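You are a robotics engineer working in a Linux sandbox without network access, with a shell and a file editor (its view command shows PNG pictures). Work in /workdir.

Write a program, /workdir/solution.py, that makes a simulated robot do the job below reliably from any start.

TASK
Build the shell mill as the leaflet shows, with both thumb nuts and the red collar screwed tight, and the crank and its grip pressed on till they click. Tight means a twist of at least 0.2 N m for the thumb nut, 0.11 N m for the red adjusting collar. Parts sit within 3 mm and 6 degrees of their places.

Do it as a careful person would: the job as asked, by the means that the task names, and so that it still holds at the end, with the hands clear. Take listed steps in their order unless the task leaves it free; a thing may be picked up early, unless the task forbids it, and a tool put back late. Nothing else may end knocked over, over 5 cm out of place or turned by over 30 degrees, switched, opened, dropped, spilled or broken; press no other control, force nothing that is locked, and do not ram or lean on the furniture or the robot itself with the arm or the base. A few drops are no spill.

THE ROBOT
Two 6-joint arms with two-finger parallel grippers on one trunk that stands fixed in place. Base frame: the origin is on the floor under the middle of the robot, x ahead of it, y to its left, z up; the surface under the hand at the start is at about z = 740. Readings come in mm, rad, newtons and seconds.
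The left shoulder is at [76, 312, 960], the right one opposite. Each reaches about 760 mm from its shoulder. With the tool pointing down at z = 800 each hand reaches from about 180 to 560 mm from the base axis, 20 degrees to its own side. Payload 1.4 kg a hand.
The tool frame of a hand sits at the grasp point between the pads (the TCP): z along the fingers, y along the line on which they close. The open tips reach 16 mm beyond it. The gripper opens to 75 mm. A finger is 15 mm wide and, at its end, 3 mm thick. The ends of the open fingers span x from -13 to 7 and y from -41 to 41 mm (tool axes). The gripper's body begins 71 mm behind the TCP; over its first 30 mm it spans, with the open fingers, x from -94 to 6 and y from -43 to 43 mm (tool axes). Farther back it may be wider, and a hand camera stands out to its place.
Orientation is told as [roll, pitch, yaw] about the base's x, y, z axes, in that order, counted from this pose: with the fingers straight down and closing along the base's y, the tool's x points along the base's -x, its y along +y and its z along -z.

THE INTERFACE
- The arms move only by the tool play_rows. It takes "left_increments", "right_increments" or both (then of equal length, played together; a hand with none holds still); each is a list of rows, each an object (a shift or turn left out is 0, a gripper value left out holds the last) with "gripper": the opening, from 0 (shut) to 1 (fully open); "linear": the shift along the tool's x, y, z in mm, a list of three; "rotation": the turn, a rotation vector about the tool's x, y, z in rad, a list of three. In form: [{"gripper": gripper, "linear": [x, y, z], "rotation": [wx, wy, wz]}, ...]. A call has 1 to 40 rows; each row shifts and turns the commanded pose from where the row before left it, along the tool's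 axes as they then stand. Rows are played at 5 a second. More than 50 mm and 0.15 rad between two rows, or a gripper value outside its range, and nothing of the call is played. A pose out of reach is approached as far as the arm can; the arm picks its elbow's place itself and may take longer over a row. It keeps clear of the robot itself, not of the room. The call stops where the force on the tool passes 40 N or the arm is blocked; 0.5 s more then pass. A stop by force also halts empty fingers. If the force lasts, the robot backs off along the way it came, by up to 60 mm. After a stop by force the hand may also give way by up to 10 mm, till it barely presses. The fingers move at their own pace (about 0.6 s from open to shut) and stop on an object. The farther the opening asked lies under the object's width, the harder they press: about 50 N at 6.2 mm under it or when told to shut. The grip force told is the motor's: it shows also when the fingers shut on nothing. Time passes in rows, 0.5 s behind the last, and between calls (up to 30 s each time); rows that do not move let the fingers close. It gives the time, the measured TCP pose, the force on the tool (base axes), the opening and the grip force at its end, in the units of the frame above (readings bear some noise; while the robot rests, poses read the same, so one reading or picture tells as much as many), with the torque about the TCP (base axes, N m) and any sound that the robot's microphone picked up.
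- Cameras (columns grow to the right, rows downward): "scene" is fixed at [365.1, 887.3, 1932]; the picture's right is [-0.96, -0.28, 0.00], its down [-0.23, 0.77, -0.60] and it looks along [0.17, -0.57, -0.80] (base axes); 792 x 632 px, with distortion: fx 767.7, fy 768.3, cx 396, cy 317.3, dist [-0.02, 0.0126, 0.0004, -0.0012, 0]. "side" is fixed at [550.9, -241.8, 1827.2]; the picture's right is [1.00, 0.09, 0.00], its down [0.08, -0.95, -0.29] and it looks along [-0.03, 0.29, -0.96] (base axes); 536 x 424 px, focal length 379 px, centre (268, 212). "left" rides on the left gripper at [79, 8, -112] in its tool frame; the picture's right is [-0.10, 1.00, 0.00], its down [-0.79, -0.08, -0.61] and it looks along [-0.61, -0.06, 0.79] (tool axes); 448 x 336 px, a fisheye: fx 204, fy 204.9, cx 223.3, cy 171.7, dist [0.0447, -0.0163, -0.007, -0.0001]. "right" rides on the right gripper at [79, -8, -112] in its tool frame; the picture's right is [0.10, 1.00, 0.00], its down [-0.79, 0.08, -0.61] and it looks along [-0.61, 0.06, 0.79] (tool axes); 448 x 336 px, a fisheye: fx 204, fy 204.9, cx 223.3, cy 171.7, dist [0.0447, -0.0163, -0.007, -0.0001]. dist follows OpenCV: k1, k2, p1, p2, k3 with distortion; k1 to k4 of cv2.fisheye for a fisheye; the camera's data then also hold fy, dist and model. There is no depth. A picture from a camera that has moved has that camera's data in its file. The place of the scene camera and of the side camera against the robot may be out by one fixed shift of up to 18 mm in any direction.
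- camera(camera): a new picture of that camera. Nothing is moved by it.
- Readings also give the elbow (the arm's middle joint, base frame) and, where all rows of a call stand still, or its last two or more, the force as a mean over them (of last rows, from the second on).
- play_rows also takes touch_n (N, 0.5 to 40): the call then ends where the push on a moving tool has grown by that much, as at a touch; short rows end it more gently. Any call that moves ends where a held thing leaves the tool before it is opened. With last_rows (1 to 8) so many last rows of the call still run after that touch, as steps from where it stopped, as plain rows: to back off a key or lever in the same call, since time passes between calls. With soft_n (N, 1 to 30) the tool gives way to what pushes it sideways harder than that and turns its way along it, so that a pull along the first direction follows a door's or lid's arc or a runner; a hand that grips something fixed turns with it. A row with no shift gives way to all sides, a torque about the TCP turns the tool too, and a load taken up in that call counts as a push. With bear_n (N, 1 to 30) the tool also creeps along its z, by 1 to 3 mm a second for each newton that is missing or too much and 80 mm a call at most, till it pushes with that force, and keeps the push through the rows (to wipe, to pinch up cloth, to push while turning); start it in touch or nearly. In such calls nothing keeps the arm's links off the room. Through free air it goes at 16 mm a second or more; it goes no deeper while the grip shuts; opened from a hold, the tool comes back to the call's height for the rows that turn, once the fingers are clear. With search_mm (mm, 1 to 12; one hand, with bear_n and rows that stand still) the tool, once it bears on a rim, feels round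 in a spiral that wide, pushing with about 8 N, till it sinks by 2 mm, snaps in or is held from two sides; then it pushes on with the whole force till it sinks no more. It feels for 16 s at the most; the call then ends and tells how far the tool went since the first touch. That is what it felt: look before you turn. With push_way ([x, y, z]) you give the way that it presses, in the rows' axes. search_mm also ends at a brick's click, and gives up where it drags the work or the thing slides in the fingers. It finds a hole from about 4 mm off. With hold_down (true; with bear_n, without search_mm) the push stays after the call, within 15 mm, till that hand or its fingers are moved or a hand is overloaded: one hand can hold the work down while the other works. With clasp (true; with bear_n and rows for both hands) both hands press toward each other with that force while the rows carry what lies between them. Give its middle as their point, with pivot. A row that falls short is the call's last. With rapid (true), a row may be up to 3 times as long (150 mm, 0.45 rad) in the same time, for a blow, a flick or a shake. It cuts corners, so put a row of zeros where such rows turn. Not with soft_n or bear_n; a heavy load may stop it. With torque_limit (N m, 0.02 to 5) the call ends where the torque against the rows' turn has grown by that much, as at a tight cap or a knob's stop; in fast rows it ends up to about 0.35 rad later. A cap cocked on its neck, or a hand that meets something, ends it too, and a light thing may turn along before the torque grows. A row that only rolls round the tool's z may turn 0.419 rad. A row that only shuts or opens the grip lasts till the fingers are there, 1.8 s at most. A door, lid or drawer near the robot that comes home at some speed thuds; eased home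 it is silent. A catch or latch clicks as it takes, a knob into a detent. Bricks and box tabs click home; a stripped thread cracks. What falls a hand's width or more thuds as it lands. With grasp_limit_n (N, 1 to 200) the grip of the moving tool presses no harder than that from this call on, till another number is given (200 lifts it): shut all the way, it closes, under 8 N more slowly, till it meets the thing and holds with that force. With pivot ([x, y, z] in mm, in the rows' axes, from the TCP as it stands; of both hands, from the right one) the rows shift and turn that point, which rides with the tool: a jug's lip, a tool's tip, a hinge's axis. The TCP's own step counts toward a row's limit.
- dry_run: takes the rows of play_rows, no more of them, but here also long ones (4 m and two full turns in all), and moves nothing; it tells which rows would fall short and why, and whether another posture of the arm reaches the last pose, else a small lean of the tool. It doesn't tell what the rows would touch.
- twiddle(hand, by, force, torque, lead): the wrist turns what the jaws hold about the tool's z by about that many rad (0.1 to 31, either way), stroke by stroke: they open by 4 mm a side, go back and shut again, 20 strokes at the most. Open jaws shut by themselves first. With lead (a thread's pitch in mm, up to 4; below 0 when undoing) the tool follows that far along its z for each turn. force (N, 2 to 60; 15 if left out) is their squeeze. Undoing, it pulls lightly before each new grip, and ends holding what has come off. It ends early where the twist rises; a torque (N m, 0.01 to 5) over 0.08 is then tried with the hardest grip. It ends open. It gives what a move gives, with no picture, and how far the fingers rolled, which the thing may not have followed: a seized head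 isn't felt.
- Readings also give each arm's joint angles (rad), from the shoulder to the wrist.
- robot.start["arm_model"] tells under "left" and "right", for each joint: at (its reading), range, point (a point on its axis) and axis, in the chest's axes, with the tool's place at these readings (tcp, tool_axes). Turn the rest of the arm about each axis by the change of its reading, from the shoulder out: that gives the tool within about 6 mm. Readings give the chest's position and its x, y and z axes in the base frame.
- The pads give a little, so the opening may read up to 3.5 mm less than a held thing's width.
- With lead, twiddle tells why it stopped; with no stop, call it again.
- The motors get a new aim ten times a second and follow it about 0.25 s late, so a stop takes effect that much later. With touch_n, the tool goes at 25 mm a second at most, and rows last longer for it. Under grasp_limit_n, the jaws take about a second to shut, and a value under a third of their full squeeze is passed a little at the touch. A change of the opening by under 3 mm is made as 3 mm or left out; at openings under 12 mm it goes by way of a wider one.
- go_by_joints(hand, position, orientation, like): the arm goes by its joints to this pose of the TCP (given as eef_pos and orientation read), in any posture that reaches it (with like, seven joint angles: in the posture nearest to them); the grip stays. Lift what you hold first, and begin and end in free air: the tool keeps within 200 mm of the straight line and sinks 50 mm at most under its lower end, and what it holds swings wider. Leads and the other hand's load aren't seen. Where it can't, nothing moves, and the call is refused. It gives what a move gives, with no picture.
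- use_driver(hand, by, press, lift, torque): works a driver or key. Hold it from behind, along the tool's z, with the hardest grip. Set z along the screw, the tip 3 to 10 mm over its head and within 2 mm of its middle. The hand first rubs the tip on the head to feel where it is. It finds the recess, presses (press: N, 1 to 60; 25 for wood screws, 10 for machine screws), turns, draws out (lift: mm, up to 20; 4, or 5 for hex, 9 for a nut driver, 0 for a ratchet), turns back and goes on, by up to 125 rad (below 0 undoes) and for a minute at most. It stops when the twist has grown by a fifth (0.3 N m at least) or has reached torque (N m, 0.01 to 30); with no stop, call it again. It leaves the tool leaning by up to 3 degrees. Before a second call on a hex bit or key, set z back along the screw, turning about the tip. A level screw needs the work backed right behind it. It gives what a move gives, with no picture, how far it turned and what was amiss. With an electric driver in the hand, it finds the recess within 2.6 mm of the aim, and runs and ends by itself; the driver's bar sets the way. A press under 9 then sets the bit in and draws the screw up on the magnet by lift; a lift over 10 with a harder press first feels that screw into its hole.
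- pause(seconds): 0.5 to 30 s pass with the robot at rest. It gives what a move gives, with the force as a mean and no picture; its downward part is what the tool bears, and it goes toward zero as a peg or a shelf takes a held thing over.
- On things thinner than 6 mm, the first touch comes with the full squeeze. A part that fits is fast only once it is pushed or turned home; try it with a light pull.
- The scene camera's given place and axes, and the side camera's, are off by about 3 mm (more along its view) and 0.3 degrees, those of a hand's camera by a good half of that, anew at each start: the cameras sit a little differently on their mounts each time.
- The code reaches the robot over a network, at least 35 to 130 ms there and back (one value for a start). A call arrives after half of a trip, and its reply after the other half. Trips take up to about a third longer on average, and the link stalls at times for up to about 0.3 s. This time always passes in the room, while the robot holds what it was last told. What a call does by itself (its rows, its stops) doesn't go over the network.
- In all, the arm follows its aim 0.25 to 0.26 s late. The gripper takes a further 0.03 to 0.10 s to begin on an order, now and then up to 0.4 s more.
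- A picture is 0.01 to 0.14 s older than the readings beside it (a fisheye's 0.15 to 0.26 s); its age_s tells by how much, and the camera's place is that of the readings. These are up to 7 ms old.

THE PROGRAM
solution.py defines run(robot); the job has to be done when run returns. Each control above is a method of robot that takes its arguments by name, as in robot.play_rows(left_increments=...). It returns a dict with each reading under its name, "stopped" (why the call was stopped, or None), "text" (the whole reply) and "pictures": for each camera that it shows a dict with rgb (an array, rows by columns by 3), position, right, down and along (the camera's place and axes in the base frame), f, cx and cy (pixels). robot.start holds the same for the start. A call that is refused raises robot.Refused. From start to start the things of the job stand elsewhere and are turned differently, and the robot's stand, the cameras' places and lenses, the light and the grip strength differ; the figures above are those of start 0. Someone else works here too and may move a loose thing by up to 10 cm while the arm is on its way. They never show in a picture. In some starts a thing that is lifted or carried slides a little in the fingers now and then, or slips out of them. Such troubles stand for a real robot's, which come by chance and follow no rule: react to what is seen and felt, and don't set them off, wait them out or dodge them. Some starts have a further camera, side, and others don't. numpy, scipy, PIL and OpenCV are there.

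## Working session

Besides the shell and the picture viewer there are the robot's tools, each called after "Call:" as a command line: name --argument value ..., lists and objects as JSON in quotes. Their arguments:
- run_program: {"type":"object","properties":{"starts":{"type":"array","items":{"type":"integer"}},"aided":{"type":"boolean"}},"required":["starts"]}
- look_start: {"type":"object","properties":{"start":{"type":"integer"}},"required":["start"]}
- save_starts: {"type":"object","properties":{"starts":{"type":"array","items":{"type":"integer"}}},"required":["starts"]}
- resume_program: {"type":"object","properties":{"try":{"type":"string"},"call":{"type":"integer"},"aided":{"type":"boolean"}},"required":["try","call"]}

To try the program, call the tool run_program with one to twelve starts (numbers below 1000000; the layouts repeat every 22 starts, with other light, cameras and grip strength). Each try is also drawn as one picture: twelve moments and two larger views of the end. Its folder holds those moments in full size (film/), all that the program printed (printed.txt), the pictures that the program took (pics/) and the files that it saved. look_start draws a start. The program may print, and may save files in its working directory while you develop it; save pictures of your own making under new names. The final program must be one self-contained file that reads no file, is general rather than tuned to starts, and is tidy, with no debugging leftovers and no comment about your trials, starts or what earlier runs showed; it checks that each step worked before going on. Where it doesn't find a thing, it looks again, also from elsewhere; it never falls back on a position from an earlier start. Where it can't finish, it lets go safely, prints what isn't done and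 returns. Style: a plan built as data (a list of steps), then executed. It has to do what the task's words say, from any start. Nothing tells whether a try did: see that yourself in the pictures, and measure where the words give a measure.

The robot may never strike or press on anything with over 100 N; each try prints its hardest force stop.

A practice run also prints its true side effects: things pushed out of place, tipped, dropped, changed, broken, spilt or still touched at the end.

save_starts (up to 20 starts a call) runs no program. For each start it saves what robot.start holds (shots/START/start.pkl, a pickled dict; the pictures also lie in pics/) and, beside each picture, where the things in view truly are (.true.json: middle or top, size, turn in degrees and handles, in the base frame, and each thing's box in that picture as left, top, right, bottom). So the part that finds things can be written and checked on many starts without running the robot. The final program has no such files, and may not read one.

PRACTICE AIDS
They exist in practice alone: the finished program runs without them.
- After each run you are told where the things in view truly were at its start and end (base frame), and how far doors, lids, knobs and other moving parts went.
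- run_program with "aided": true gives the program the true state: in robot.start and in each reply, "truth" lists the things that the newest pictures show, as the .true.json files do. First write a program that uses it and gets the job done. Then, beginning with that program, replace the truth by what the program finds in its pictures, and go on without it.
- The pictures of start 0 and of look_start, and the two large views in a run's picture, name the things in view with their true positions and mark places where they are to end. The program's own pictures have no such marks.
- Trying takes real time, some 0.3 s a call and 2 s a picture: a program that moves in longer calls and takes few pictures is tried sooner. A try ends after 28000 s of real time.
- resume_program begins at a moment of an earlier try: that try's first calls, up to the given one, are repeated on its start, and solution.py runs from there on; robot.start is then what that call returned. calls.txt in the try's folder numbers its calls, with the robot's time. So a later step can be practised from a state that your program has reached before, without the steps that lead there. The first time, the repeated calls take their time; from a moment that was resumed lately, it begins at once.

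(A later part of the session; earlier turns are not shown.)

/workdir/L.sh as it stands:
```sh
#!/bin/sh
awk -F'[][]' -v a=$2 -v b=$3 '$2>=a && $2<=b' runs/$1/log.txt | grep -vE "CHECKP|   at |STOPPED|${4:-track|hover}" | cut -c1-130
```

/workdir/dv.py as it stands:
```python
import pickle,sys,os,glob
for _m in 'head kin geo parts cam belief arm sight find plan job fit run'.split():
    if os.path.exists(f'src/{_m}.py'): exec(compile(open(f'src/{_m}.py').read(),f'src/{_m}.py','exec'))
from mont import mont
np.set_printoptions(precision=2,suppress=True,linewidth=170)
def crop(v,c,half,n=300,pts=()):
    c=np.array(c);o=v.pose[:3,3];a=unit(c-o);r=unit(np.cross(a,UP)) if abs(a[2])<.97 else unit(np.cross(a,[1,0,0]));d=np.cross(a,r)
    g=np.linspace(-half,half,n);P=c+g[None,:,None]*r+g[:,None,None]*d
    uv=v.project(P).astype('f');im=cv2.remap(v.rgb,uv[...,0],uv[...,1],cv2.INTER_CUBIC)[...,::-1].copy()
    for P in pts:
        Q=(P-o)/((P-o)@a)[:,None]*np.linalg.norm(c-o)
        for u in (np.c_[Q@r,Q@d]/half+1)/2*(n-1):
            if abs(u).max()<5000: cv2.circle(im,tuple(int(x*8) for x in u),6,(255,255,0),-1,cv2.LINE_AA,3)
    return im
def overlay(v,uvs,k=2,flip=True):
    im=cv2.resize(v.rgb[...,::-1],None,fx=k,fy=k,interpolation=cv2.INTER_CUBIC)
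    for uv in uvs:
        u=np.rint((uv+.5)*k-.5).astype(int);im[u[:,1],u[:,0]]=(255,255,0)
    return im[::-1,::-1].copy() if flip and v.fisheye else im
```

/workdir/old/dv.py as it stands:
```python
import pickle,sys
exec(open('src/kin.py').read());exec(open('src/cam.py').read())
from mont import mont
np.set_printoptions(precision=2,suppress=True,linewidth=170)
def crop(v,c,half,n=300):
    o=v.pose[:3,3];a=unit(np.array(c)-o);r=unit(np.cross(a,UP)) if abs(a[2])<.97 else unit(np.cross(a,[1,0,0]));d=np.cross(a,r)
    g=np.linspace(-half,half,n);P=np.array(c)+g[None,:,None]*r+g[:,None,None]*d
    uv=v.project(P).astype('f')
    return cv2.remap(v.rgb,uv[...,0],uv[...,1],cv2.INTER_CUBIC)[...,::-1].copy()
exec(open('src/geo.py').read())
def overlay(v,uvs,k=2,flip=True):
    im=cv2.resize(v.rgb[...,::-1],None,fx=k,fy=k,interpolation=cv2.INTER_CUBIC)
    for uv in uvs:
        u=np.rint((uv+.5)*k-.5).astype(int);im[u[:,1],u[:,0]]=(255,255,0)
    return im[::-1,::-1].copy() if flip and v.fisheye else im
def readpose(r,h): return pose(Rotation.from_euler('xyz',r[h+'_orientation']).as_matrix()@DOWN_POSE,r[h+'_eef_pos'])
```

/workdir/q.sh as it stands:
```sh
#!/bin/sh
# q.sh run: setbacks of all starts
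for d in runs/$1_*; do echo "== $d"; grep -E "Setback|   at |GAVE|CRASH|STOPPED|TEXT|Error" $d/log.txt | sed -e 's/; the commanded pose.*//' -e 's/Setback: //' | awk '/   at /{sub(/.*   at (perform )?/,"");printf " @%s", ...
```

View /workdir/runs/036_start37/film.png

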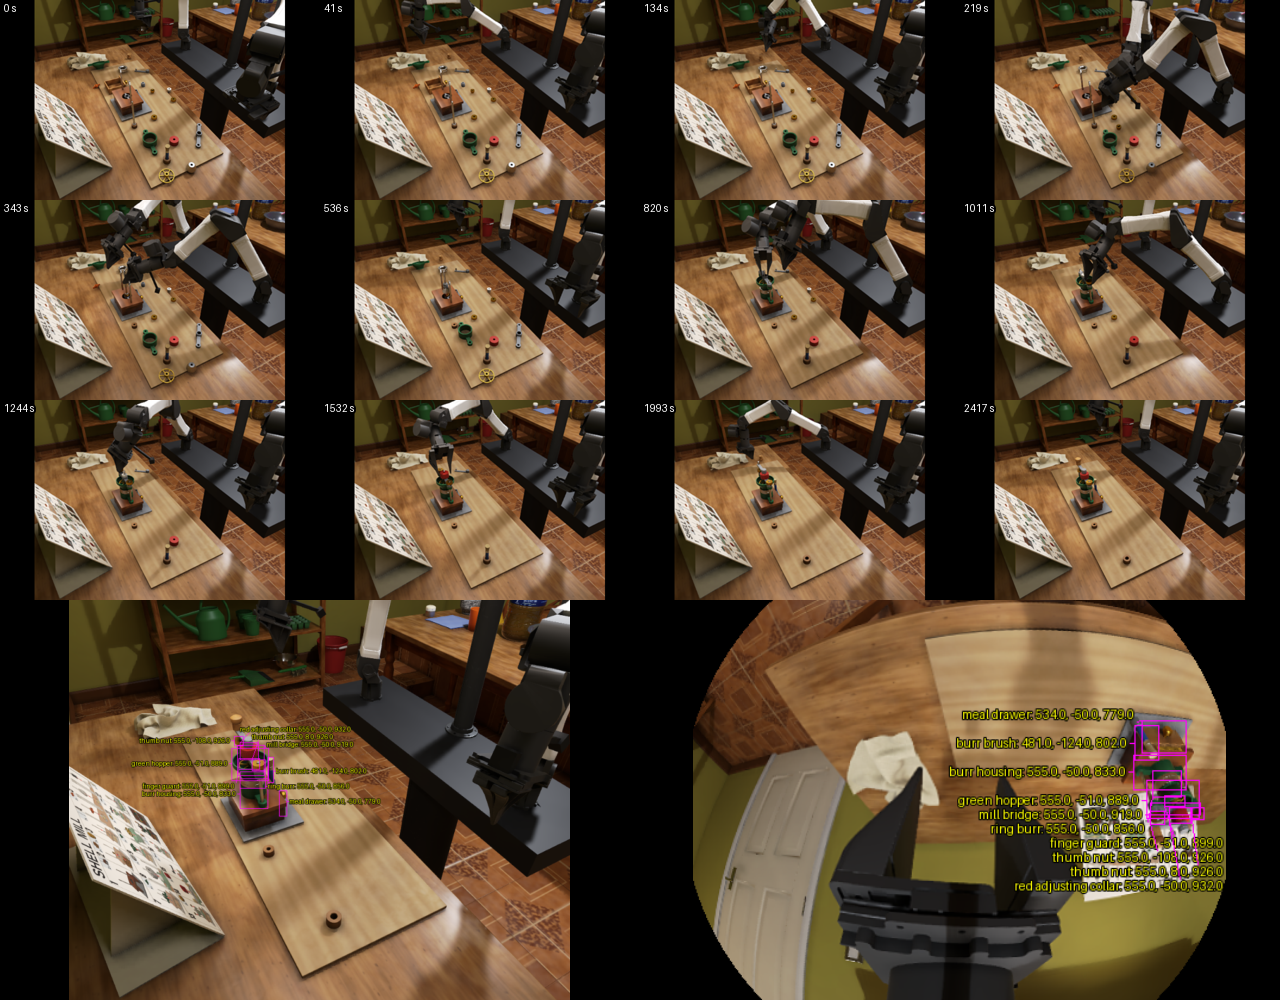

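Call:
run_program --starts '[63,64,54,56,44,47,48,49,53,55,62,65]' --aided true

```text
start 63: the program ran to its end; ended at 1980 s after 1154 calls; force stops 0; side effects: none; picture: runs/038_start63/film.png
truly, at the start (base frame, mm): meal drawer middle [550.0, -180.0, 771.0], turned -90.0 degrees; brass foot bush middle [625.0, 151.0, 759.0], turned 38.0 degrees; mill spindle middle [580.0, 145.0, 822.0], turned -90.0 degrees; orange sweeper middle [448.0, -150.0, 755.0], turned 7.0 degrees; cone burr middle [308.0, 233.0, 757.0], turned -24.0 degrees; feed worm middle [355.0, -424.0, 761.0], turned 11.0 degrees; burr housing middle [622.0, 400.0, 765.0], turned 83.0 degrees; ring burr middle [337.0, -241.0, 762.0], turned 138.0 degrees; green hopper middle [593.0, -301.0, 769.0], turned -172.0 degrees; finger guard middle [358.0, 340.0, 756.0], turned 61.0 degrees; mill bridge middle [479.0, 253.0, 759.0], turned 0.0 degrees; white top bush middle [404.0, 45.0, 760.0], turned -60.0 degrees; burr brush middle [540.0, 370.0, 794.0], turned -90.0 degrees; thumb nut middle [349.0, 159.0, 756.0], turned -159.0 degrees; thumb nut middle [509.0, 130.0, 756.0], turned -101.0 degrees; red adjusting collar middle [409.0, 417.0, 760.0], turned -117.0 degrees
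truly, at the end (base frame, mm): meal drawer middle [534.0, -1.0, 779.0], turned -91.0 degrees; brass foot bush middle [555.0, 0.0, 817.0], turned -169.0 degrees; mill spindle middle [556.0, 0.0, 883.0], turned -101.0 degrees; orange sweeper middle [555.0, 0.0, 837.0], turned 89.0 degrees; cone burr middle [555.0, 0.0, 855.0], turned -167.0 degrees; feed worm middle [555.0, 0.0, 879.0], turned 87.0 degrees; burr housing middle [555.0, 0.0, 833.0], turned 90.0 degrees; ring burr middle [555.0, 0.0, 856.0], turned -161.0 degrees; green hopper middle [555.0, 0.0, 889.0], turned -90.0 degrees; finger guard middle [555.0, -1.0, 899.0], turned -32.0 degrees; mill bridge middle [556.0, 0.0, 919.0], turned -90.0 degrees; white top bush middle [556.0, -1.0, 926.0], turned -67.0 degrees; burr brush middle [482.0, -74.0, 802.0], turned -91.0 degrees; thumb nut middle [555.0, -58.0, 926.0], turned 95.0 degrees; thumb nut middle [555.0, 58.0, 926.0], turned -111.0 degrees; red adjusting collar middle [556.0, 0.0, 932.0], turned -172.0 degrees

start 64: the program ran to its end; ended at 1790 s after 1119 calls; force stops 0; side effects: none; picture: runs/038_start64/film.png
truly, at the start (base frame, mm): meal drawer middle [306.0, -372.0, 771.0], turned -3.0 degrees; brass foot bush middle [491.0, 202.0, 759.0], turned 28.0 degrees; mill spindle middle [530.0, 195.0, 822.0], turned -90.0 degrees; orange sweeper middle [286.0, -273.0, 755.0], turned -110.0 degrees; cone burr middle [310.0, 355.0, 761.0], turned -89.0 degrees; feed worm middle [554.0, -76.0, 761.0], turned -7.0 degrees; burr housing middle [540.0, 310.0, 765.0], turned -90.0 degrees; ring burr middle [361.0, -208.0, 762.0], turned 102.0 degrees; green hopper middle [495.0, -328.0, 769.0], turned -162.0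 degrees; finger guard middle [541.0, 502.0, 754.0], turned -30.0 degrees; mill bridge middle [455.0, 310.0, 759.0], turned -90.0 degrees; white top bush middle [585.0, 208.0, 760.0], turned 100.0 degrees; burr brush middle [490.0, 420.0, 794.0], turned -90.0 degrees; thumb nut middle [367.0, 48.0, 756.0], turned 111.0 degrees; thumb nut middle [261.0, 25.0, 749.0], turned -30.0 degrees; red adjusting collar middle [354.0, 292.0, 760.0], turned 178.0 degrees
truly, at the end (base frame, mm): meal drawer middle [484.0, 49.0, 779.0], turned -90.0 degrees; brass foot bush middle [505.0, 50.0, 817.0], turned 37.0 degrees; mill spindle middle [505.0, 50.0, 883.0], turned -112.0 degrees; orange sweeper middle [505.0, 50.0, 837.0], turned -76.0 degrees; cone burr middle [505.0, 50.0, 855.0], turned -47.0 degrees; feed worm middle [505.0, 50.0, 879.0], turned -16.0 degrees; burr housing middle [505.0, 50.0, 833.0], turned -90.0 degrees; ring burr middle [505.0, 50.0, 856.0], turned 145.0 degrees; green hopper middle [505.0, 50.0, 889.0], turned -90.0 degrees; finger guard middle [505.0, 49.0, 899.0], turned -92.0 degrees; mill bridge middle [505.0, 50.0, 919.0], turned -90.0 degrees; white top bush middle [505.0, 49.0, 926.0], turned 56.0 degrees; burr brush middle [432.0, -24.0, 802.0], turned -91.0 degrees; thumb nut middle [505.0, 108.0, 926.0], turned 72.0 degrees; thumb nut middle [505.0, -8.0, 926.0], turned 21.0 degrees; red adjusting collar middle [505.0, 50.0, 932.0], turned 128.0 degrees

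start 54: the program ran to its end; ended at 1952 s after 1206 calls; force stops 0; side effects: none; picture: runs/038_start54/film.png
truly, at the start (base frame, mm): meal drawer middle [500.0, -130.0, 771.0], turned -90.0 degrees; brass foot bush middle [376.0, -12.0, 759.0], turned 48.0 degrees; mill spindle middle [530.0, 195.0, 822.0], turned -90.0 degrees; orange sweeper middle [589.0, -135.0, 755.0], turned -100.0 degrees; cone burr middle [522.0, 506.0, 757.0], turned 34.0 degrees; feed worm middle [545.0, -301.0, 761.0], turned -77.0 degrees; burr housing middle [540.0, 310.0, 765.0], turned -90.0 degrees; ring burr middle [309.0, -242.0, 762.0], turned -167.0 degrees; green hopper middle [442.0, -326.0, 769.0], turned -98.0 degrees; finger guard middle [298.0, 380.0, 756.0], turned -23.0 degrees; mill bridge middle [455.0, 310.0, 759.0], turned -90.0 degrees; white top bush middle [338.0, 244.0, 760.0], turned -34.0 degrees; burr brush middle [490.0, 420.0, 794.0], turned -90.0 degrees; thumb nut middle [632.0, 45.0, 747.0], turned 125.0 degrees; thumb nut middle [262.0, 19.0, 751.0], turned -107.0 degrees; red adjusting collar middle [381.0, 460.0, 760.0], turned 76.0 degrees
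truly, at the end (base frame, mm): meal drawer middle [484.0, 50.0, 779.0], turned -91.0 degrees; brass foot bush middle [505.0, 50.0, 817.0], turned 19.0 degrees; mill spindle middle [505.0, 50.0, 883.0], turned -116.0 degrees; orange sweeper middle [505.0, 50.0, 837.0], turned -94.0 degrees; cone burr middle [506.0, 50.0, 855.0], turned -82.0 degrees; feed worm middle [505.0, 49.0, 879.0], turned -54.0 degrees; burr housing middle [505.0, 50.0, 833.0], turned -90.0 degrees; ring burr middle [506.0, 49.0, 856.0], turned -116.0 degrees; green hopper middle [505.0, 50.0, 889.0], turned -90.0 degrees; finger guard middle [505.0, 49.0, 899.0], turned -37.0 degrees; mill bridge middle [506.0, 50.0, 919.0], turned -90.0 degrees; white top bush middle [506.0, 50.0, 926.0], turned -58.0 degrees; burr brush middle [433.0, -24.0, 802.0], turned -91.0 degrees; thumb nut middle [505.0, 108.0, 926.0], turned 147.0 degrees; thumb nut middle [505.0, -8.0, 926.0], turned 119.0 degrees; red adjusting collar middle [506.0, 50.0, 932.0], turned 8.0 degrees

start 56: the program ran to its end; ended at 1873 s after 1149 calls; force stops 0; side effects: none; picture: runs/038_start56/film.png
truly, at the start (base frame, mm): meal drawer middle [550.0, -180.0, 771.0], turned -90.0 degrees; brass foot bush middle [344.0, 84.0, 759.0], turned 153.0 degrees; mill spindle middle [580.0, 145.0, 822.0], turned -90.0 degrees; orange sweeper middle [657.0, -174.0, 749.0], turned -94.0 degrees; cone burr middle [454.0, 200.0, 761.0], turned 115.0 degrees; feed worm middle [508.0, -330.0, 761.0], turned 63.0 degrees; burr housing middle [590.0, 260.0, 765.0], turned -90.0 degrees; ring burr middle [349.0, -305.0, 762.0], turned -35.0 degrees; green hopper middle [628.0, -362.0, 769.0], turned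 -128.0 degrees; finger guard middle [363.0, 278.0, 756.0], turned -121.0 degrees; mill bridge middle [505.0, 260.0, 759.0], turned -90.0 degrees; white top bush middle [400.0, 89.0, 760.0], turned 176.0 degrees; burr brush middle [540.0, 370.0, 794.0], turned -90.0 degrees; thumb nut middle [375.0, 37.0, 756.0], turned 160.0 degrees; thumb nut middle [365.0, 190.0, 756.0], turned 65.0 degrees; red adjusting collar middle [422.0, 422.0, 760.0], turned -135.0 degrees
truly, at the end (base frame, mm): meal drawer middle [534.0, -1.0, 779.0], turned -90.0 degrees; brass foot bush middle [555.0, 0.0, 817.0], turned 145.0 degrees; mill spindle middle [555.0, -1.0, 883.0], turned -89.0 degrees; orange sweeper middle [556.0, 0.0, 837.0], turned -97.0 degrees; cone burr middle [555.0, 0.0, 855.0], turned 115.0 degrees; feed worm middle [555.0, -1.0, 879.0], turned 62.0 degrees; burr housing middle [555.0, 0.0, 833.0], turned -90.0 degrees; ring burr middle [555.0, 0.0, 856.0], turned 38.0 degrees; green hopper middle [555.0, -1.0, 889.0], turned -90.0 degrees; finger guard middle [555.0, -1.0, 899.0], turned -149.0 degrees; mill bridge middle [556.0, -1.0, 919.0], turned -90.0 degrees; white top bush middle [556.0, -1.0, 926.0], turned 176.0 degrees; burr brush middle [482.0, -75.0, 802.0], turned -91.0 degrees; thumb nut middle [555.0, 58.0, 926.0], turned -128.0 degrees; thumb nut middle [555.0, -58.0, 926.0], turned -53.0 degrees; red adjusting collar middle [556.0, -1.0, 932.0], turned 167.0 degrees

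start 44: the program ran to its end; ended at 1794 s after 1146 calls; force stops 0; side effects: none; picture: runs/038_start44/film.png
truly, at the start (base frame, mm): meal drawer middle [550.0, -130.0, 771.0], turned -90.0 degrees; brass foot bush middle [332.0, -1.0, 759.0], turned -8.0 degrees; mill spindle middle [580.0, 195.0, 822.0], turned -90.0 degrees; orange sweeper middle [342.0, -148.0, 755.0], turned 129.0 degrees; cone burr middle [452.0, 273.0, 761.0], turned 81.0 degrees; feed worm middle [347.0, -246.0, 761.0], turned 78.0 degrees; burr housing middle [590.0, 310.0, 765.0], turned -90.0 degrees; ring burr middle [415.0, -260.0, 762.0], turned -90.0 degrees; green hopper middle [549.0, -320.0, 769.0], turned -5.0 degrees; finger guard middle [465.0, 354.0, 756.0], turned 121.0 degrees; mill bridge middle [619.0, 468.0, 759.0], turned -82.0 degrees; white top bush middle [543.0, 197.0, 760.0], turned 46.0 degrees; burr brush middle [540.0, 420.0, 794.0], turned -90.0 degrees; thumb nut middle [386.0, 66.0, 756.0], turned 133.0 degrees; thumb nut middle [351.0, 212.0, 756.0], turned 139.0 degrees; red adjusting collar middle [363.0, 410.0, 760.0], turned -59.0 degrees
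truly, at the end (base frame, mm): meal drawer middle [534.0, 49.0, 779.0], turned -90.0 degrees; brass foot bush middle [555.0, 50.0, 817.0], turned 54.0 degrees; mill spindle middle [555.0, 49.0, 883.0], turned -98.0 degrees; orange sweeper middle [555.0, 50.0, 837.0], turned 94.0 degrees; cone burr middle [555.0, 50.0, 855.0], turned 72.0 degrees; feed worm middle [555.0, 49.0, 879.0], turned 119.0 degrees; burr housing middle [555.0, 50.0, 833.0], turned -90.0 degrees; ring burr middle [555.0, 50.0, 856.0], turned -50.0 degrees; green hopper middle [555.0, 50.0, 889.0], turned 90.0 degrees; finger guard middle [555.0, 49.0, 899.0], turned 88.0 degrees; mill bridge middle [555.0, 49.0, 919.0], turned -90.0 degrees; white top bush middle [555.0, 49.0, 926.0], turned 49.0 degrees; burr brush middle [482.0, -24.0, 802.0], turned -90.0 degrees; thumb nut middle [555.0, 108.0, 926.0], turned 146.0 degrees; thumb nut middle [555.0, -8.0, 926.0], turned 22.0 degrees; red adjusting collar middle [555.0, 49.0, 932.0], turned -160.0 degrees

start 47: the program ran to its end; ended at 1844 s after 1169 calls; force stops 0; side effects: none; picture: runs/038_start47/film.png
truly, at the start (base frame, mm): meal drawer middle [597.0, -183.0, 771.0], turned 144.0 degrees; brass foot bush middle [681.0, -45.0, 750.0], turned 58.0 degrees; mill spindle middle [580.0, 145.0, 822.0], turned -90.0 degrees; orange sweeper middle [333.0, -221.0, 755.0], turned 150.0 degrees; cone burr middle [371.0, 216.0, 761.0], turned -115.0 degrees; feed worm middle [472.0, -288.0, 761.0], turned 113.0 degrees; burr housing middle [578.0, 252.0, 765.0], turned 82.0 degrees; ring burr middle [375.0, -310.0, 762.0], turned 4.0 degrees; green hopper middle [590.0, -359.0, 769.0], turned 136.0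 degrees; finger guard middle [332.0, 318.0, 756.0], turned -29.0 degrees; mill bridge middle [485.0, 262.0, 759.0], turned 92.0 degrees; white top bush middle [513.0, 160.0, 760.0], turned 6.0 degrees; burr brush middle [540.0, 370.0, 794.0], turned -90.0 degrees; thumb nut middle [394.0, -66.0, 756.0], turned -89.0 degrees; thumb nut middle [311.0, 4.0, 749.0], turned 18.0 degrees; red adjusting collar middle [467.0, 424.0, 760.0], turned 8.0 degrees
truly, at the end (base frame, mm): meal drawer middle [534.0, -1.0, 779.0], turned -90.0 degrees; brass foot bush middle [555.0, 0.0, 817.0], turned 103.0 degrees; mill spindle middle [555.0, -1.0, 883.0], turned -111.0 degrees; orange sweeper middle [555.0, 0.0, 837.0], turned 90.0 degrees; cone burr middle [555.0, -1.0, 855.0], turned -167.0 degrees; feed worm middle [555.0, -1.0, 879.0], turned 134.0 degrees; burr housing middle [554.0, -1.0, 833.0], turned 90.0 degrees; ring burr middle [554.0, -1.0, 856.0], turned -39.0 degrees; green hopper middle [555.0, 0.0, 889.0], turned -91.0 degrees; finger guard middle [555.0, -1.0, 899.0], turned -90.0 degrees; mill bridge middle [555.0, 0.0, 919.0], turned 89.0 degrees; white top bush middle [555.0, -1.0, 926.0], turned 4.0 degrees; burr brush middle [482.0, -74.0, 802.0], turned -91.0 degrees; thumb nut middle [555.0, 57.0, 926.0], turned -66.0 degrees; thumb nut middle [554.0, -59.0, 926.0], turned 169.0 degrees; red adjusting collar middle [555.0, -1.0, 932.0], turned -43.0 degrees

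start 48: the program ran to its end; ended at 1805 s after 1113 calls; force stops 0; side effects: none; picture: runs/038_start48/film.png
truly, at the start (base frame, mm): meal drawer middle [631.0, -153.0, 771.0], turned -71.0 degrees; brass foot bush middle [441.0, -13.0, 759.0], turned 178.0 degrees; mill spindle middle [580.0, 195.0, 822.0], turned -90.0 degrees; orange sweeper middle [324.0, -262.0, 755.0], turned -148.0 degrees; cone burr middle [401.0, 500.0, 758.0], turned 153.0 degrees; feed worm middle [506.0, -242.0, 761.0], turned 81.0 degrees; burr housing middle [590.0, 310.0, 765.0], turned -90.0 degrees; ring burr middle [406.0, -181.0, 762.0], turned -178.0 degrees; green hopper middle [656.0, -318.0, 766.0], turned 37.0 degrees; finger guard middle [432.0, 284.0, 756.0], turned 132.0 degrees; mill bridge middle [505.0, 310.0, 759.0], turned -90.0 degrees; white top bush middle [628.0, 208.0, 760.0], turned 59.0 degrees; burr brush middle [540.0, 420.0, 794.0], turned -90.0 degrees; thumb nut middle [323.0, -28.0, 756.0], turned 172.0 degrees; thumb nut middle [341.0, 35.0, 756.0], turned -35.0 degrees; red adjusting collar middle [340.0, 306.0, 760.0], turned -102.0 degrees
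truly, at the end (base frame, mm): meal drawer middle [534.0, 50.0, 779.0], turned -90.0 degrees; brass foot bush middle [555.0, 50.0, 817.0], turned -170.0 degrees; mill spindle middle [556.0, 49.0, 883.0], turned -120.0 degrees; orange sweeper middle [555.0, 50.0, 837.0], turned -98.0 degrees; feed worm middle [556.0, 50.0, 879.0], turned 89.0 degrees; burr housing middle [555.0, 49.0, 833.0], turned -90.0 degrees; ring burr middle [556.0, 49.0, 856.0], turned -142.0 degrees; green hopper middle [556.0, 50.0, 889.0], turned 90.0 degrees; finger guard middle [556.0, 49.0, 899.0], turned 87.0 degrees; mill bridge middle [556.0, 50.0, 919.0], turned -90.0 degrees; white top bush middle [556.0, 49.0, 926.0], turned 34.0 degrees; burr brush middle [483.0, -24.0, 802.0], turned -100.0 degrees; thumb nut middle [555.0, 108.0, 926.0], turned -148.0 degrees; thumb nut middle [555.0, -8.0, 926.0], turned -88.0 degrees; red adjusting collar middle [556.0, 50.0, 932.0], turned -120.0 degrees; mill crank middle [556.0, 13.0, 955.0], turned -90.0 degrees

start 49: the program ran to its end; ended at 1934 s after 1209 calls; force stops 0; side effects: none; picture: runs/038_start49/film.png
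truly, at the start (base frame, mm): meal drawer middle [550.0, -230.0, 771.0], turned -90.0 degrees; brass foot bush middle [413.0, -86.0, 759.0], turned -98.0 degrees; mill spindle middle [580.0, 95.0, 822.0], turned -90.0 degrees; orange sweeper middle [354.0, -206.0, 755.0], turned -179.0 degrees; cone burr middle [449.0, 383.0, 761.0], turned 38.0 degrees; feed worm middle [353.0, -287.0, 761.0], turned -70.0 degrees; burr housing middle [590.0, 210.0, 765.0], turned -90.0 degrees; ring burr middle [333.0, -378.0, 762.0], turned 156.0 degrees; green hopper middle [629.0, -438.0, 769.0], turned 122.0 degrees; finger guard middle [351.0, 261.0, 756.0], turned 59.0 degrees; mill bridge middle [505.0, 210.0, 759.0], turned -90.0 degrees; white top bush middle [538.0, 91.0, 760.0], turned 40.0 degrees; burr brush middle [540.0, 320.0, 794.0], turned -90.0 degrees; thumb nut middle [341.0, 2.0, 756.0], turned 151.0 degrees; thumb nut middle [353.0, 53.0, 756.0], turned 61.0 degrees; red adjusting collar middle [435.0, 256.0, 760.0], turned 143.0 degrees
truly, at the end (base frame, mm): meal drawer middle [534.0, -50.0, 779.0], turned -90.0 degrees; brass foot bush middle [555.0, -50.0, 817.0], turned -141.0 degrees; orange sweeper middle [555.0, -50.0, 837.0], turned -99.0 degrees; cone burr middle [555.0, -51.0, 855.0], turned -8.0 degrees; feed worm middle [555.0, -51.0, 879.0], turned -46.0 degrees; burr housing middle [555.0, -50.0, 833.0], turned -90.0 degrees; ring burr middle [555.0, -50.0, 856.0], turned -138.0 degrees; green hopper middle [556.0, -51.0, 889.0], turned -90.0 degrees; finger guard middle [556.0, -51.0, 899.0], turned 28.0 degrees; mill bridge middle [556.0, -51.0, 919.0], turned -90.0 degrees; burr brush middle [482.0, -124.0, 802.0], turned -91.0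 degrees; thumb nut middle [555.0, -108.0, 926.0], turned 23.0 degrees; thumb nut middle [556.0, 8.0, 926.0], turned 80.0 degrees; red adjusting collar middle [556.0, -51.0, 932.0], turned 110.0 degrees; mill crank middle [555.0, -87.0, 955.0], turned -91.0 degrees; wooden crank grip middle [554.0, -125.0, 967.0], turned 42.0 degrees

start 53: the program ran to its end; ended at 2194 s after 1254 calls; force stops 1, the hardest at 40 N; side effects: none; picture: runs/038_start53/film.png
truly, at the start (base frame, mm): meal drawer middle [500.0, -230.0, 771.0], turned -90.0 degrees; brass foot bush middle [307.0, 42.0, 759.0], turned -75.0 degrees; mill spindle middle [530.0, 95.0, 822.0], turned -90.0 degrees; orange sweeper middle [256.0, -166.0, 746.0], turned 91.0 degrees; cone burr middle [263.0, 155.0, 759.0], turned 39.0 degrees; feed worm middle [436.0, -385.0, 761.0], turned 111.0 degrees; burr housing middle [562.0, 369.0, 765.0], turned 105.0 degrees; ring burr middle [390.0, -315.0, 762.0], turned -69.0 degrees; green hopper middle [314.0, -474.0, 769.0], turned 86.0 degrees; finger guard middle [348.0, 218.0, 756.0], turned -20.0 degrees; mill bridge middle [512.0, 173.0, 759.0], turned -17.0 degrees; white top bush middle [302.0, 1.0, 760.0], turned -73.0 degrees; burr brush middle [490.0, 320.0, 794.0], turned -90.0 degrees; thumb nut middle [621.0, -125.0, 747.0], turned -75.0 degrees; thumb nut middle [370.0, -102.0, 756.0], turned -179.0 degrees; red adjusting collar middle [382.0, 401.0, 757.0], turned 136.0 degrees
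truly, at the end (base frame, mm): meal drawer middle [484.0, -50.0, 779.0], turned -90.0 degrees; brass foot bush middle [505.0, -50.0, 817.0], turned -142.0 degrees; mill spindle middle [505.0, -51.0, 883.0], turned -100.0 degrees; orange sweeper middle [505.0, -50.0, 837.0], turned 91.0 degrees; cone burr middle [505.0, -51.0, 855.0], turned -94.0 degrees; feed worm middle [505.0, -51.0, 879.0], turned 135.0 degrees; burr housing middle [505.0, -51.0, 833.0], turned 90.0 degrees; ring burr middle [505.0, -51.0, 856.0], turned -94.0 degrees; green hopper middle [505.0, -50.0, 889.0], turned -90.0 degrees; finger guard middle [505.0, -51.0, 899.0], turned -30.0 degrees; mill bridge middle [505.0, -51.0, 919.0], turned -90.0 degrees; white top bush middle [505.0, -51.0, 926.0], turned -67.0 degrees; burr brush middle [431.0, -124.0, 802.0], turned -90.0 degrees; thumb nut middle [505.0, -108.0, 926.0], turned 162.0 degrees; thumb nut middle [505.0, 8.0, 926.0], turned 103.0 degrees; red adjusting collar middle [505.0, -51.0, 932.0], turned 56.0 degrees

start 55: the program ran to its end; ended at 1870 s after 1141 calls; force stops 0; side effects: none; picture: runs/038_start55/film.png
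truly, at the start (base frame, mm): meal drawer middle [536.0, -277.0, 771.0], turned -111.0 degrees; brass foot bush middle [601.0, 33.0, 750.0], turned -172.0 degrees; mill spindle middle [530.0, 45.0, 822.0], turned -90.0 degrees; orange sweeper middle [334.0, -212.0, 755.0], turned -5.0 degrees; cone burr middle [262.0, 99.0, 758.0], turned 77.0 degrees; feed worm middle [299.0, -284.0, 761.0], turned -139.0 degrees; burr housing middle [572.0, 320.0, 765.0], turned 77.0 degrees; ring burr middle [273.0, -412.0, 762.0], turned 61.0 degrees; green hopper middle [499.0, -405.0, 769.0], turned 176.0 degrees; finger guard middle [389.0, 140.0, 756.0], turned -67.0 degrees; mill bridge middle [548.0, 135.0, 759.0], turned -137.0 degrees; white top bush middle [444.0, 71.0, 760.0], turned -87.0 degrees; burr brush middle [490.0, 270.0, 794.0], turned -90.0 degrees; thumb nut middle [293.0, 44.0, 756.0], turned 89.0 degrees; thumb nut middle [262.0, -134.0, 751.0], turned -113.0 degrees; red adjusting collar middle [344.0, 315.0, 760.0], turned 40.0 degrees
truly, at the end (base frame, mm): meal drawer middle [484.0, -100.0, 779.0], turned -90.0 degrees; brass foot bush middle [505.0, -100.0, 817.0], turned -116.0 degrees; mill spindle middle [505.0, -100.0, 883.0], turned -90.0 degrees; orange sweeper middle [505.0, -100.0, 837.0], turned -91.0 degrees; cone burr middle [505.0, -100.0, 855.0], turned -56.0 degrees; feed worm middle [505.0, -100.0, 879.0], turned -106.0 degrees; burr housing middle [505.0, -101.0, 833.0], turned 90.0 degrees; ring burr middle [506.0, -100.0, 856.0], turned 31.0 degrees; green hopper middle [505.0, -100.0, 889.0], turned -90.0 degrees; finger guard middle [505.0, -101.0, 899.0], turned -92.0 degrees; mill bridge middle [506.0, -100.0, 919.0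], turned -90.0 degrees; white top bush middle [506.0, -100.0, 926.0], turned -111.0 degrees; burr brush middle [432.0, -173.0, 802.0], turned -60.0 degrees; thumb nut middle [505.0, -42.0, 926.0], turned 63.0 degrees; thumb nut middle [505.0, -158.0, 926.0], turned 53.0 degrees; red adjusting collar middle [506.0, -100.0, 932.0], turned -50.0 degrees

start 62: the program ran to its end; ended at 2036 s after 1239 calls; force stops 0; side effects: none; picture: runs/038_start62/film.png
truly, at the start (base frame, mm): meal drawer middle [589.0, -192.0, 771.0], turned 94.0 degrees; brass foot bush middle [301.0, 152.0, 750.0], turned -96.0 degrees; mill spindle middle [580.0, 145.0, 822.0], turned -90.0 degrees; orange sweeper middle [359.0, -268.0, 755.0], turned 17.0 degrees; cone burr middle [451.0, 434.0, 761.0], turned -151.0 degrees; feed worm middle [306.0, -263.0, 752.0], turned 173.0 degrees; burr housing middle [615.0, 333.0, 765.0], turned 110.0 degrees; ring burr middle [364.0, -398.0, 762.0], turned 156.0 degrees; green hopper middle [528.0, -406.0, 769.0], turned -65.0 degrees; finger guard middle [338.0, 245.0, 756.0], turned -108.0 degrees; mill bridge middle [505.0, 260.0, 759.0], turned -90.0 degrees; white top bush middle [668.0, 3.0, 751.0], turned 67.0 degrees; burr brush middle [540.0, 370.0, 794.0], turned -90.0 degrees; thumb nut middle [357.0, -37.0, 756.0], turned 111.0 degrees; thumb nut middle [410.0, -17.0, 756.0], turned -41.0 degrees; red adjusting collar middle [604.0, 208.0, 760.0], turned -88.0 degrees
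truly, at the end (base frame, mm): meal drawer middle [534.0, -1.0, 779.0], turned -90.0 degrees; brass foot bush middle [555.0, 0.0, 817.0], turned 69.0 degrees; mill spindle middle [555.0, -1.0, 883.0], turned -107.0 degrees; orange sweeper middle [555.0, 0.0, 837.0], turned 88.0 degrees; cone burr middle [554.0, -1.0, 855.0], turned -169.0 degrees; feed worm middle [555.0, -1.0, 879.0], turned 152.0 degrees; burr housing middle [555.0, -1.0, 833.0], turned 90.0 degrees; ring burr middle [554.0, -1.0, 856.0], turned -147.0 degrees; green hopper middle [555.0, 0.0, 889.0], turned 90.0 degrees; finger guard middle [555.0, -1.0, 899.0], turned -150.0 degrees; mill bridge middle [555.0, 0.0, 919.0], turned -90.0 degrees; white top bush middle [555.0, -1.0, 926.0], turned 83.0 degrees; burr brush middle [482.0, -74.0, 802.0], turned -100.0 degrees; thumb nut middle [555.0, -59.0, 926.0], turned 46.0 degrees; thumb nut middle [555.0, 57.0, 926.0], turned -74.0 degrees; red adjusting collar middle [555.0, 0.0, 932.0], turned -118.0 degrees

start 65: the program ran to its end; ended at 1964 s after 1242 calls; force stops 0; side effects: none; picture: runs/038_start65/film.png
truly, at the start (base frame, mm): meal drawer middle [616.0, -127.0, 771.0], turned 124.0 degrees; brass foot bush middle [655.0, 47.0, 750.0], turned -91.0 degrees; mill spindle middle [580.0, 195.0, 822.0], turned -90.0 degrees; orange sweeper middle [360.0, -115.0, 755.0], turned -40.0 degrees; cone burr middle [458.0, 248.0, 761.0], turned 92.0 degrees; feed worm middle [400.0, -318.0, 761.0], turned 156.0 degrees; burr housing middle [590.0, 310.0, 765.0], turned -90.0 degrees; ring burr middle [315.0, -262.0, 761.0], turned 51.0 degrees; green hopper middle [599.0, -338.0, 769.0], turned -142.0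 degrees; finger guard middle [500.0, 358.0, 756.0], turned 103.0 degrees; mill bridge middle [466.0, 502.0, 757.0], turned 30.0 degrees; white top bush middle [423.0, -9.0, 760.0], turned 74.0 degrees; burr brush middle [540.0, 420.0, 794.0], turned -90.0 degrees; thumb nut middle [402.0, 141.0, 756.0], turned -84.0 degrees; thumb nut middle [326.0, 215.0, 756.0], turned 153.0 degrees; red adjusting collar middle [314.0, 297.0, 758.0], turned 87.0 degrees
truly, at the end (base frame, mm): meal drawer middle [534.0, 50.0, 779.0], turned -90.0 degrees; brass foot bush middle [555.0, 50.0, 817.0], turned -72.0 degrees; mill spindle middle [555.0, 50.0, 883.0], turned -106.0 degrees; orange sweeper middle [555.0, 50.0, 837.0], turned -95.0 degrees; cone burr middle [555.0, 50.0, 855.0], turned 122.0 degrees; feed worm middle [555.0, 50.0, 879.0], turned 148.0 degrees; burr housing middle [555.0, 50.0, 833.0], turned -90.0 degrees; ring burr middle [555.0, 50.0, 856.0], turned 156.0 degrees; green hopper middle [555.0, 50.0, 889.0], turned -90.0 degrees; finger guard middle [555.0, 49.0, 899.0], turned 90.0 degrees; mill bridge middle [555.0, 50.0, 919.0], turned -90.0 degrees; white top bush middle [555.0, 49.0, 926.0], turned 66.0 degrees; burr brush middle [483.0, -24.0, 802.0], turned -76.0 degrees; thumb nut middle [555.0, 108.0, 926.0], turned -52.0 degrees; thumb nut middle [555.0, -8.0, 926.0], turned 17.0 degrees; red adjusting collar middle [555.0, 50.0, 932.0], turned 13.0 degrees
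```

```bash
cd /workdir; ./q.sh 038; for d in runs/038_*; do echo $d $(grep seated $d/log.txt | tail -1 | cut -c1-90); done
```

```text
== runs/038_start44
[55] STOPPED stopped in row 5 (left hand): the held thing left the tool
[56] the left nut has slipped out of the jaws @slide clear_way move_to_free_spot fetch glide arrive follow check_hold
[489] STOPPED stopped in row 5 (left hand): the held thing left the tool
[490] the left nut has slipped out of the jaws @screw lower bring fetch glide arrive follow check_hold
[1018] TEXT heard: snap
[1080] the grip doesn't sit in its place @press lower leave check_seat
[1135] TEXT heard: snap
== runs/038_start47
[522] TEXT left hand out of reach, approached as far as the arm can: row 1 (row 1: the arm can't take that pose from this posture; short by 0.0 mm and 0.07 rad)
2 [1077] TEXT heard: snap
== runs/038_start48
2 [1010] TEXT heard: snap
== runs/038_start49
[432] TEXT right hand out of reach, approached as far as the arm can: row 1 (row 1: the arm can't take that pose from this posture; short by 0.0 mm and 0.052 rad)
[875] STOPPED stopped in row 5 (right hand): the held thing left the tool
2 [1111] TEXT heard: snap
== runs/038_start53
[167] no grasp brings the foot to its place @lower bring fetch next_move fm first_move
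[237] STOPPED stopped in row 2 (right hand): the force on the tool passed its limit at 40 N (the readings are from after the stop)
[237] stopped in row 2 (right hand): the force on the tool passed its limit at 40 N (the readings are from after the stop) @lower bring fetch take reach_for glide arrive 
[401] STOPPED stopped in row 4 (left hand): the held thing left the tool
[402] the housing has slipped out of the jaws @lower bring fetch glide arrive follow check_hold
[912] STOPPED stopped in row 5 (left hand): the held thing left the tool
[1036] STOPPED stopped in row 4 (right hand): the held thing left the tool
[1037] the crank has slipped out of the jaws @press lower bring insert carry travel arrive follow check_hold
[1092] TEXT heard: snap
[1142] the right arm finds no clear way @press lower bring insert carry travel
[1241] TEXT heard: snap
== runs/038_start54
[931] STOPPED stopped in row 5 (left hand): the held thing left the tool
[1076] TEXT heard: snap
[1147] the mill has been moved @press lower bring insert pass_gate observe check_mill
[1196] TEXT heard: snap
== runs/038_start55
2 [1041] TEXT heard: snap
== runs/038_start56
[167] no grasp brings the foot to its place @lower bring fetch next_move fm first_move
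[1036] TEXT right hand out of reach, approached as far as the arm can: row 1 (row 1: the arm can't take that pose from this posture; short by 0.0 mm and 0.052 rad)
2 [1050] TEXT heard: snap
== runs/038_start62
[444] TEXT right hand out of reach, approached as far as the arm can: row 1 (row 1: the arm can't take that pose from this posture; short by 0.0 mm and 0.07 rad)
[471] TEXT right hand out of reach, approached as far as the arm can: row 1 (row 1: the arm can't take that pose from this posture; short by 0.0 mm and 0.052 rad)
2 [1137] TEXT heard: snap
== runs/038_start63
[58] the top has been moved @slide clear_way move_to_free_spot fetch take reach_for
[170] no grasp brings the foot to its place @lower bring fetch next_move fm first_move
[1045] TEXT heard: snap
[1054] the crank has swung aside @press
[1144] TEXT heard: snap
== runs/038_start64
[271] STOPPED stopped in row 6 (left hand): the held thing left the tool
[272] the cone has slipped out of the jaws @lower bring fetch glide arrive follow check_hold
2 [1029] TEXT heard: snap
== runs/038_start65
[490] STOPPED stopped in row 5 (right hand): the held thing left the tool
[491] the hopper has slipped out of the jaws @lower bring fetch glide arrive follow check_hold
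2 [1135] TEXT heard: snap
runs/038_start44 [1143] seated [ -0.41 -74.6 202.29] [ 0.76 -0.78 0. ] 0.6
runs/038_start47 [1166] seated [ -0.68 -74.2 202.29] [ 0.52 -0.1 0. ] 0.62
runs/038_start48 [1110] seated [ 0.57 -74.14 201.72] [ 0.56 -0.45 -0. ] 0.63
runs/038_start49 [1206] seated [ -0.28 -74.51 202.3 ] [ 0.65 -0.11 -0. ] 0.69
runs/038_start53 [1251] seated [ -0.43 -74.84 201.69] [-0.11 -0.89 -0. ] 0.5
runs/038_start54 [1203] seated [ -1.87 -74.16 202.07] [ 0.52 -0.58 0. ] 0.5
runs/038_start55 [1138] seated [ -1.25 -73.81 202.26] [ 0.15 -0.03 -0. ] 0.62
runs/038_start56 [1146] seated [ 0.15 -74.7 202.33] [0.53 0.36 0. ] 0.61
runs/038_start62 [1236] seated [ -0. -73.89 202.55] [ 0.25 -0.14 -0. ] 0.61
runs/038_start63 [1151] seated [ 0.06 -73.82 202.2 ] [ 0.36 -0.09 -0. ] 0.55
runs/038_start64 [1116] seated [ -0.8 -74.41 202.1 ] [ 0.71 -0.6 -0. ] 0.56
runs/038_start65 [1239] seated [ -1. -74.28 201.97] [ 0.4 -0.63 0. ] 0.59
```

```bash
cd /workdir && ./L.sh 038_start53 145 175 xxx; echo ...;  ./L.sh 038_start53 215 275 xxx; python3 sh.py 038_start53 229-245 70 350 1
```

```text
[145]   confirm right nut 0.46
[145]   gather right nut False []
[147]   confirm right nut 0.45
[147]   route right nut cost 4.6 n 1 checked 2
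[147]   move right (0, 0, 9.5) from [117. -76.  -2.] h71 p45 to [  64. -252.    0.] h-20 p45 short 0.0 cpu 0.4
[150]   hover 0.56
[152]   hover 0.58
[153]   grasp miss [3.29 0.26 3.53]
[154]   grasp miss [ 0.43  0.39 -0.33]
[155]   gap 26.2 27.6 53.1
[157]   track 0.48 slid 0.9 0.6
[159]   track 0.40 slid 0.2 0.4
[167]   confirm foot 0.68
[167] Setback: no grasp brings the foot to its place
[174]   confirm foot 0.69
[174]   route foot cost 6.4 n 1 checked 2
[174]   move right (0, 0, 16.3) from [-198.   93.   10.] h66 p55 to [-0. -0. 58.] h0 p55 short 6.0 cpu 1.3
...
[218]   track 0.56 slid 0.8 0.6
[218]   guide [-0.07 -0.13 58.16]
[221]   track 0.53 slid 0.3 0.1
[221]   guide [ 0.15 -0.26 58.12]
[221]   gate miss [0.52 0.17 5.78] [-0.31 -0.16  0.11] False
[222]   sink [ 0.05 -0.28  0.62] [-0.03  0.09  0.  ]
[223]   sink [-0.41 -0.25 -0.19] [-0.03  0.09 -0.03]
[223]   lowered [-0.34 -0.26 61.11] short 0.0
[227]   seated [-0.33 -0.32 60.75] [ 0.1  -0.16 -0.  ] 0.59
[231]   confirm sweeper 0.69
[231]   route sweeper cost 13.9 n 1 checked 27
[231]   move right (0, 0, 8.7) from [-251. -116.   -3.] h61 p35 to [ 0. -0. 82.] h60 p35 short 50.0 cpu 4.5
[234]   hover 0.50
[236]   hover 0.44
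[237] Setback: stopped in row 2 (right hand): the force on the tool passed its limit at 40 N (the readings are from after the stop
[245]   confirm sweeper 0.66
[245]   route sweeper cost 15.6 n 3 checked 41
[245]   move right (0, 0, 8.5) from [-247. -117.   -3.] h0 p0 to [-138. -154.    0.] h60 p-0 short 0.0 cpu 6.0
[248]   hover 0.53
[250]   hover 0.48
[251]   grasp miss [-1.1  -0.21 -0.11]
[252]   gap 42.8 44 52.7
[254]   track 0.42 slid 0.3 0.1
[256]   track 0.48 slid 0.3 0.4
[264]   confirm sweeper 0.72
[264]   route sweeper cost 10.7 n 1 checked 2
[264]   move right (0, 0, 8.5) from [-140. -155.    6.] h60 p50 to [ 0.  0. 82.] h0 p50 short 31.0 cpu 1.0
[267]   hover 0.49
[269]   hover 0.44
[270]   grasp miss [0.82 0.11 0.69]
[271]   gap 42.8 44 53.2
[273]   track 0.31 slid 0.4 0.5
```

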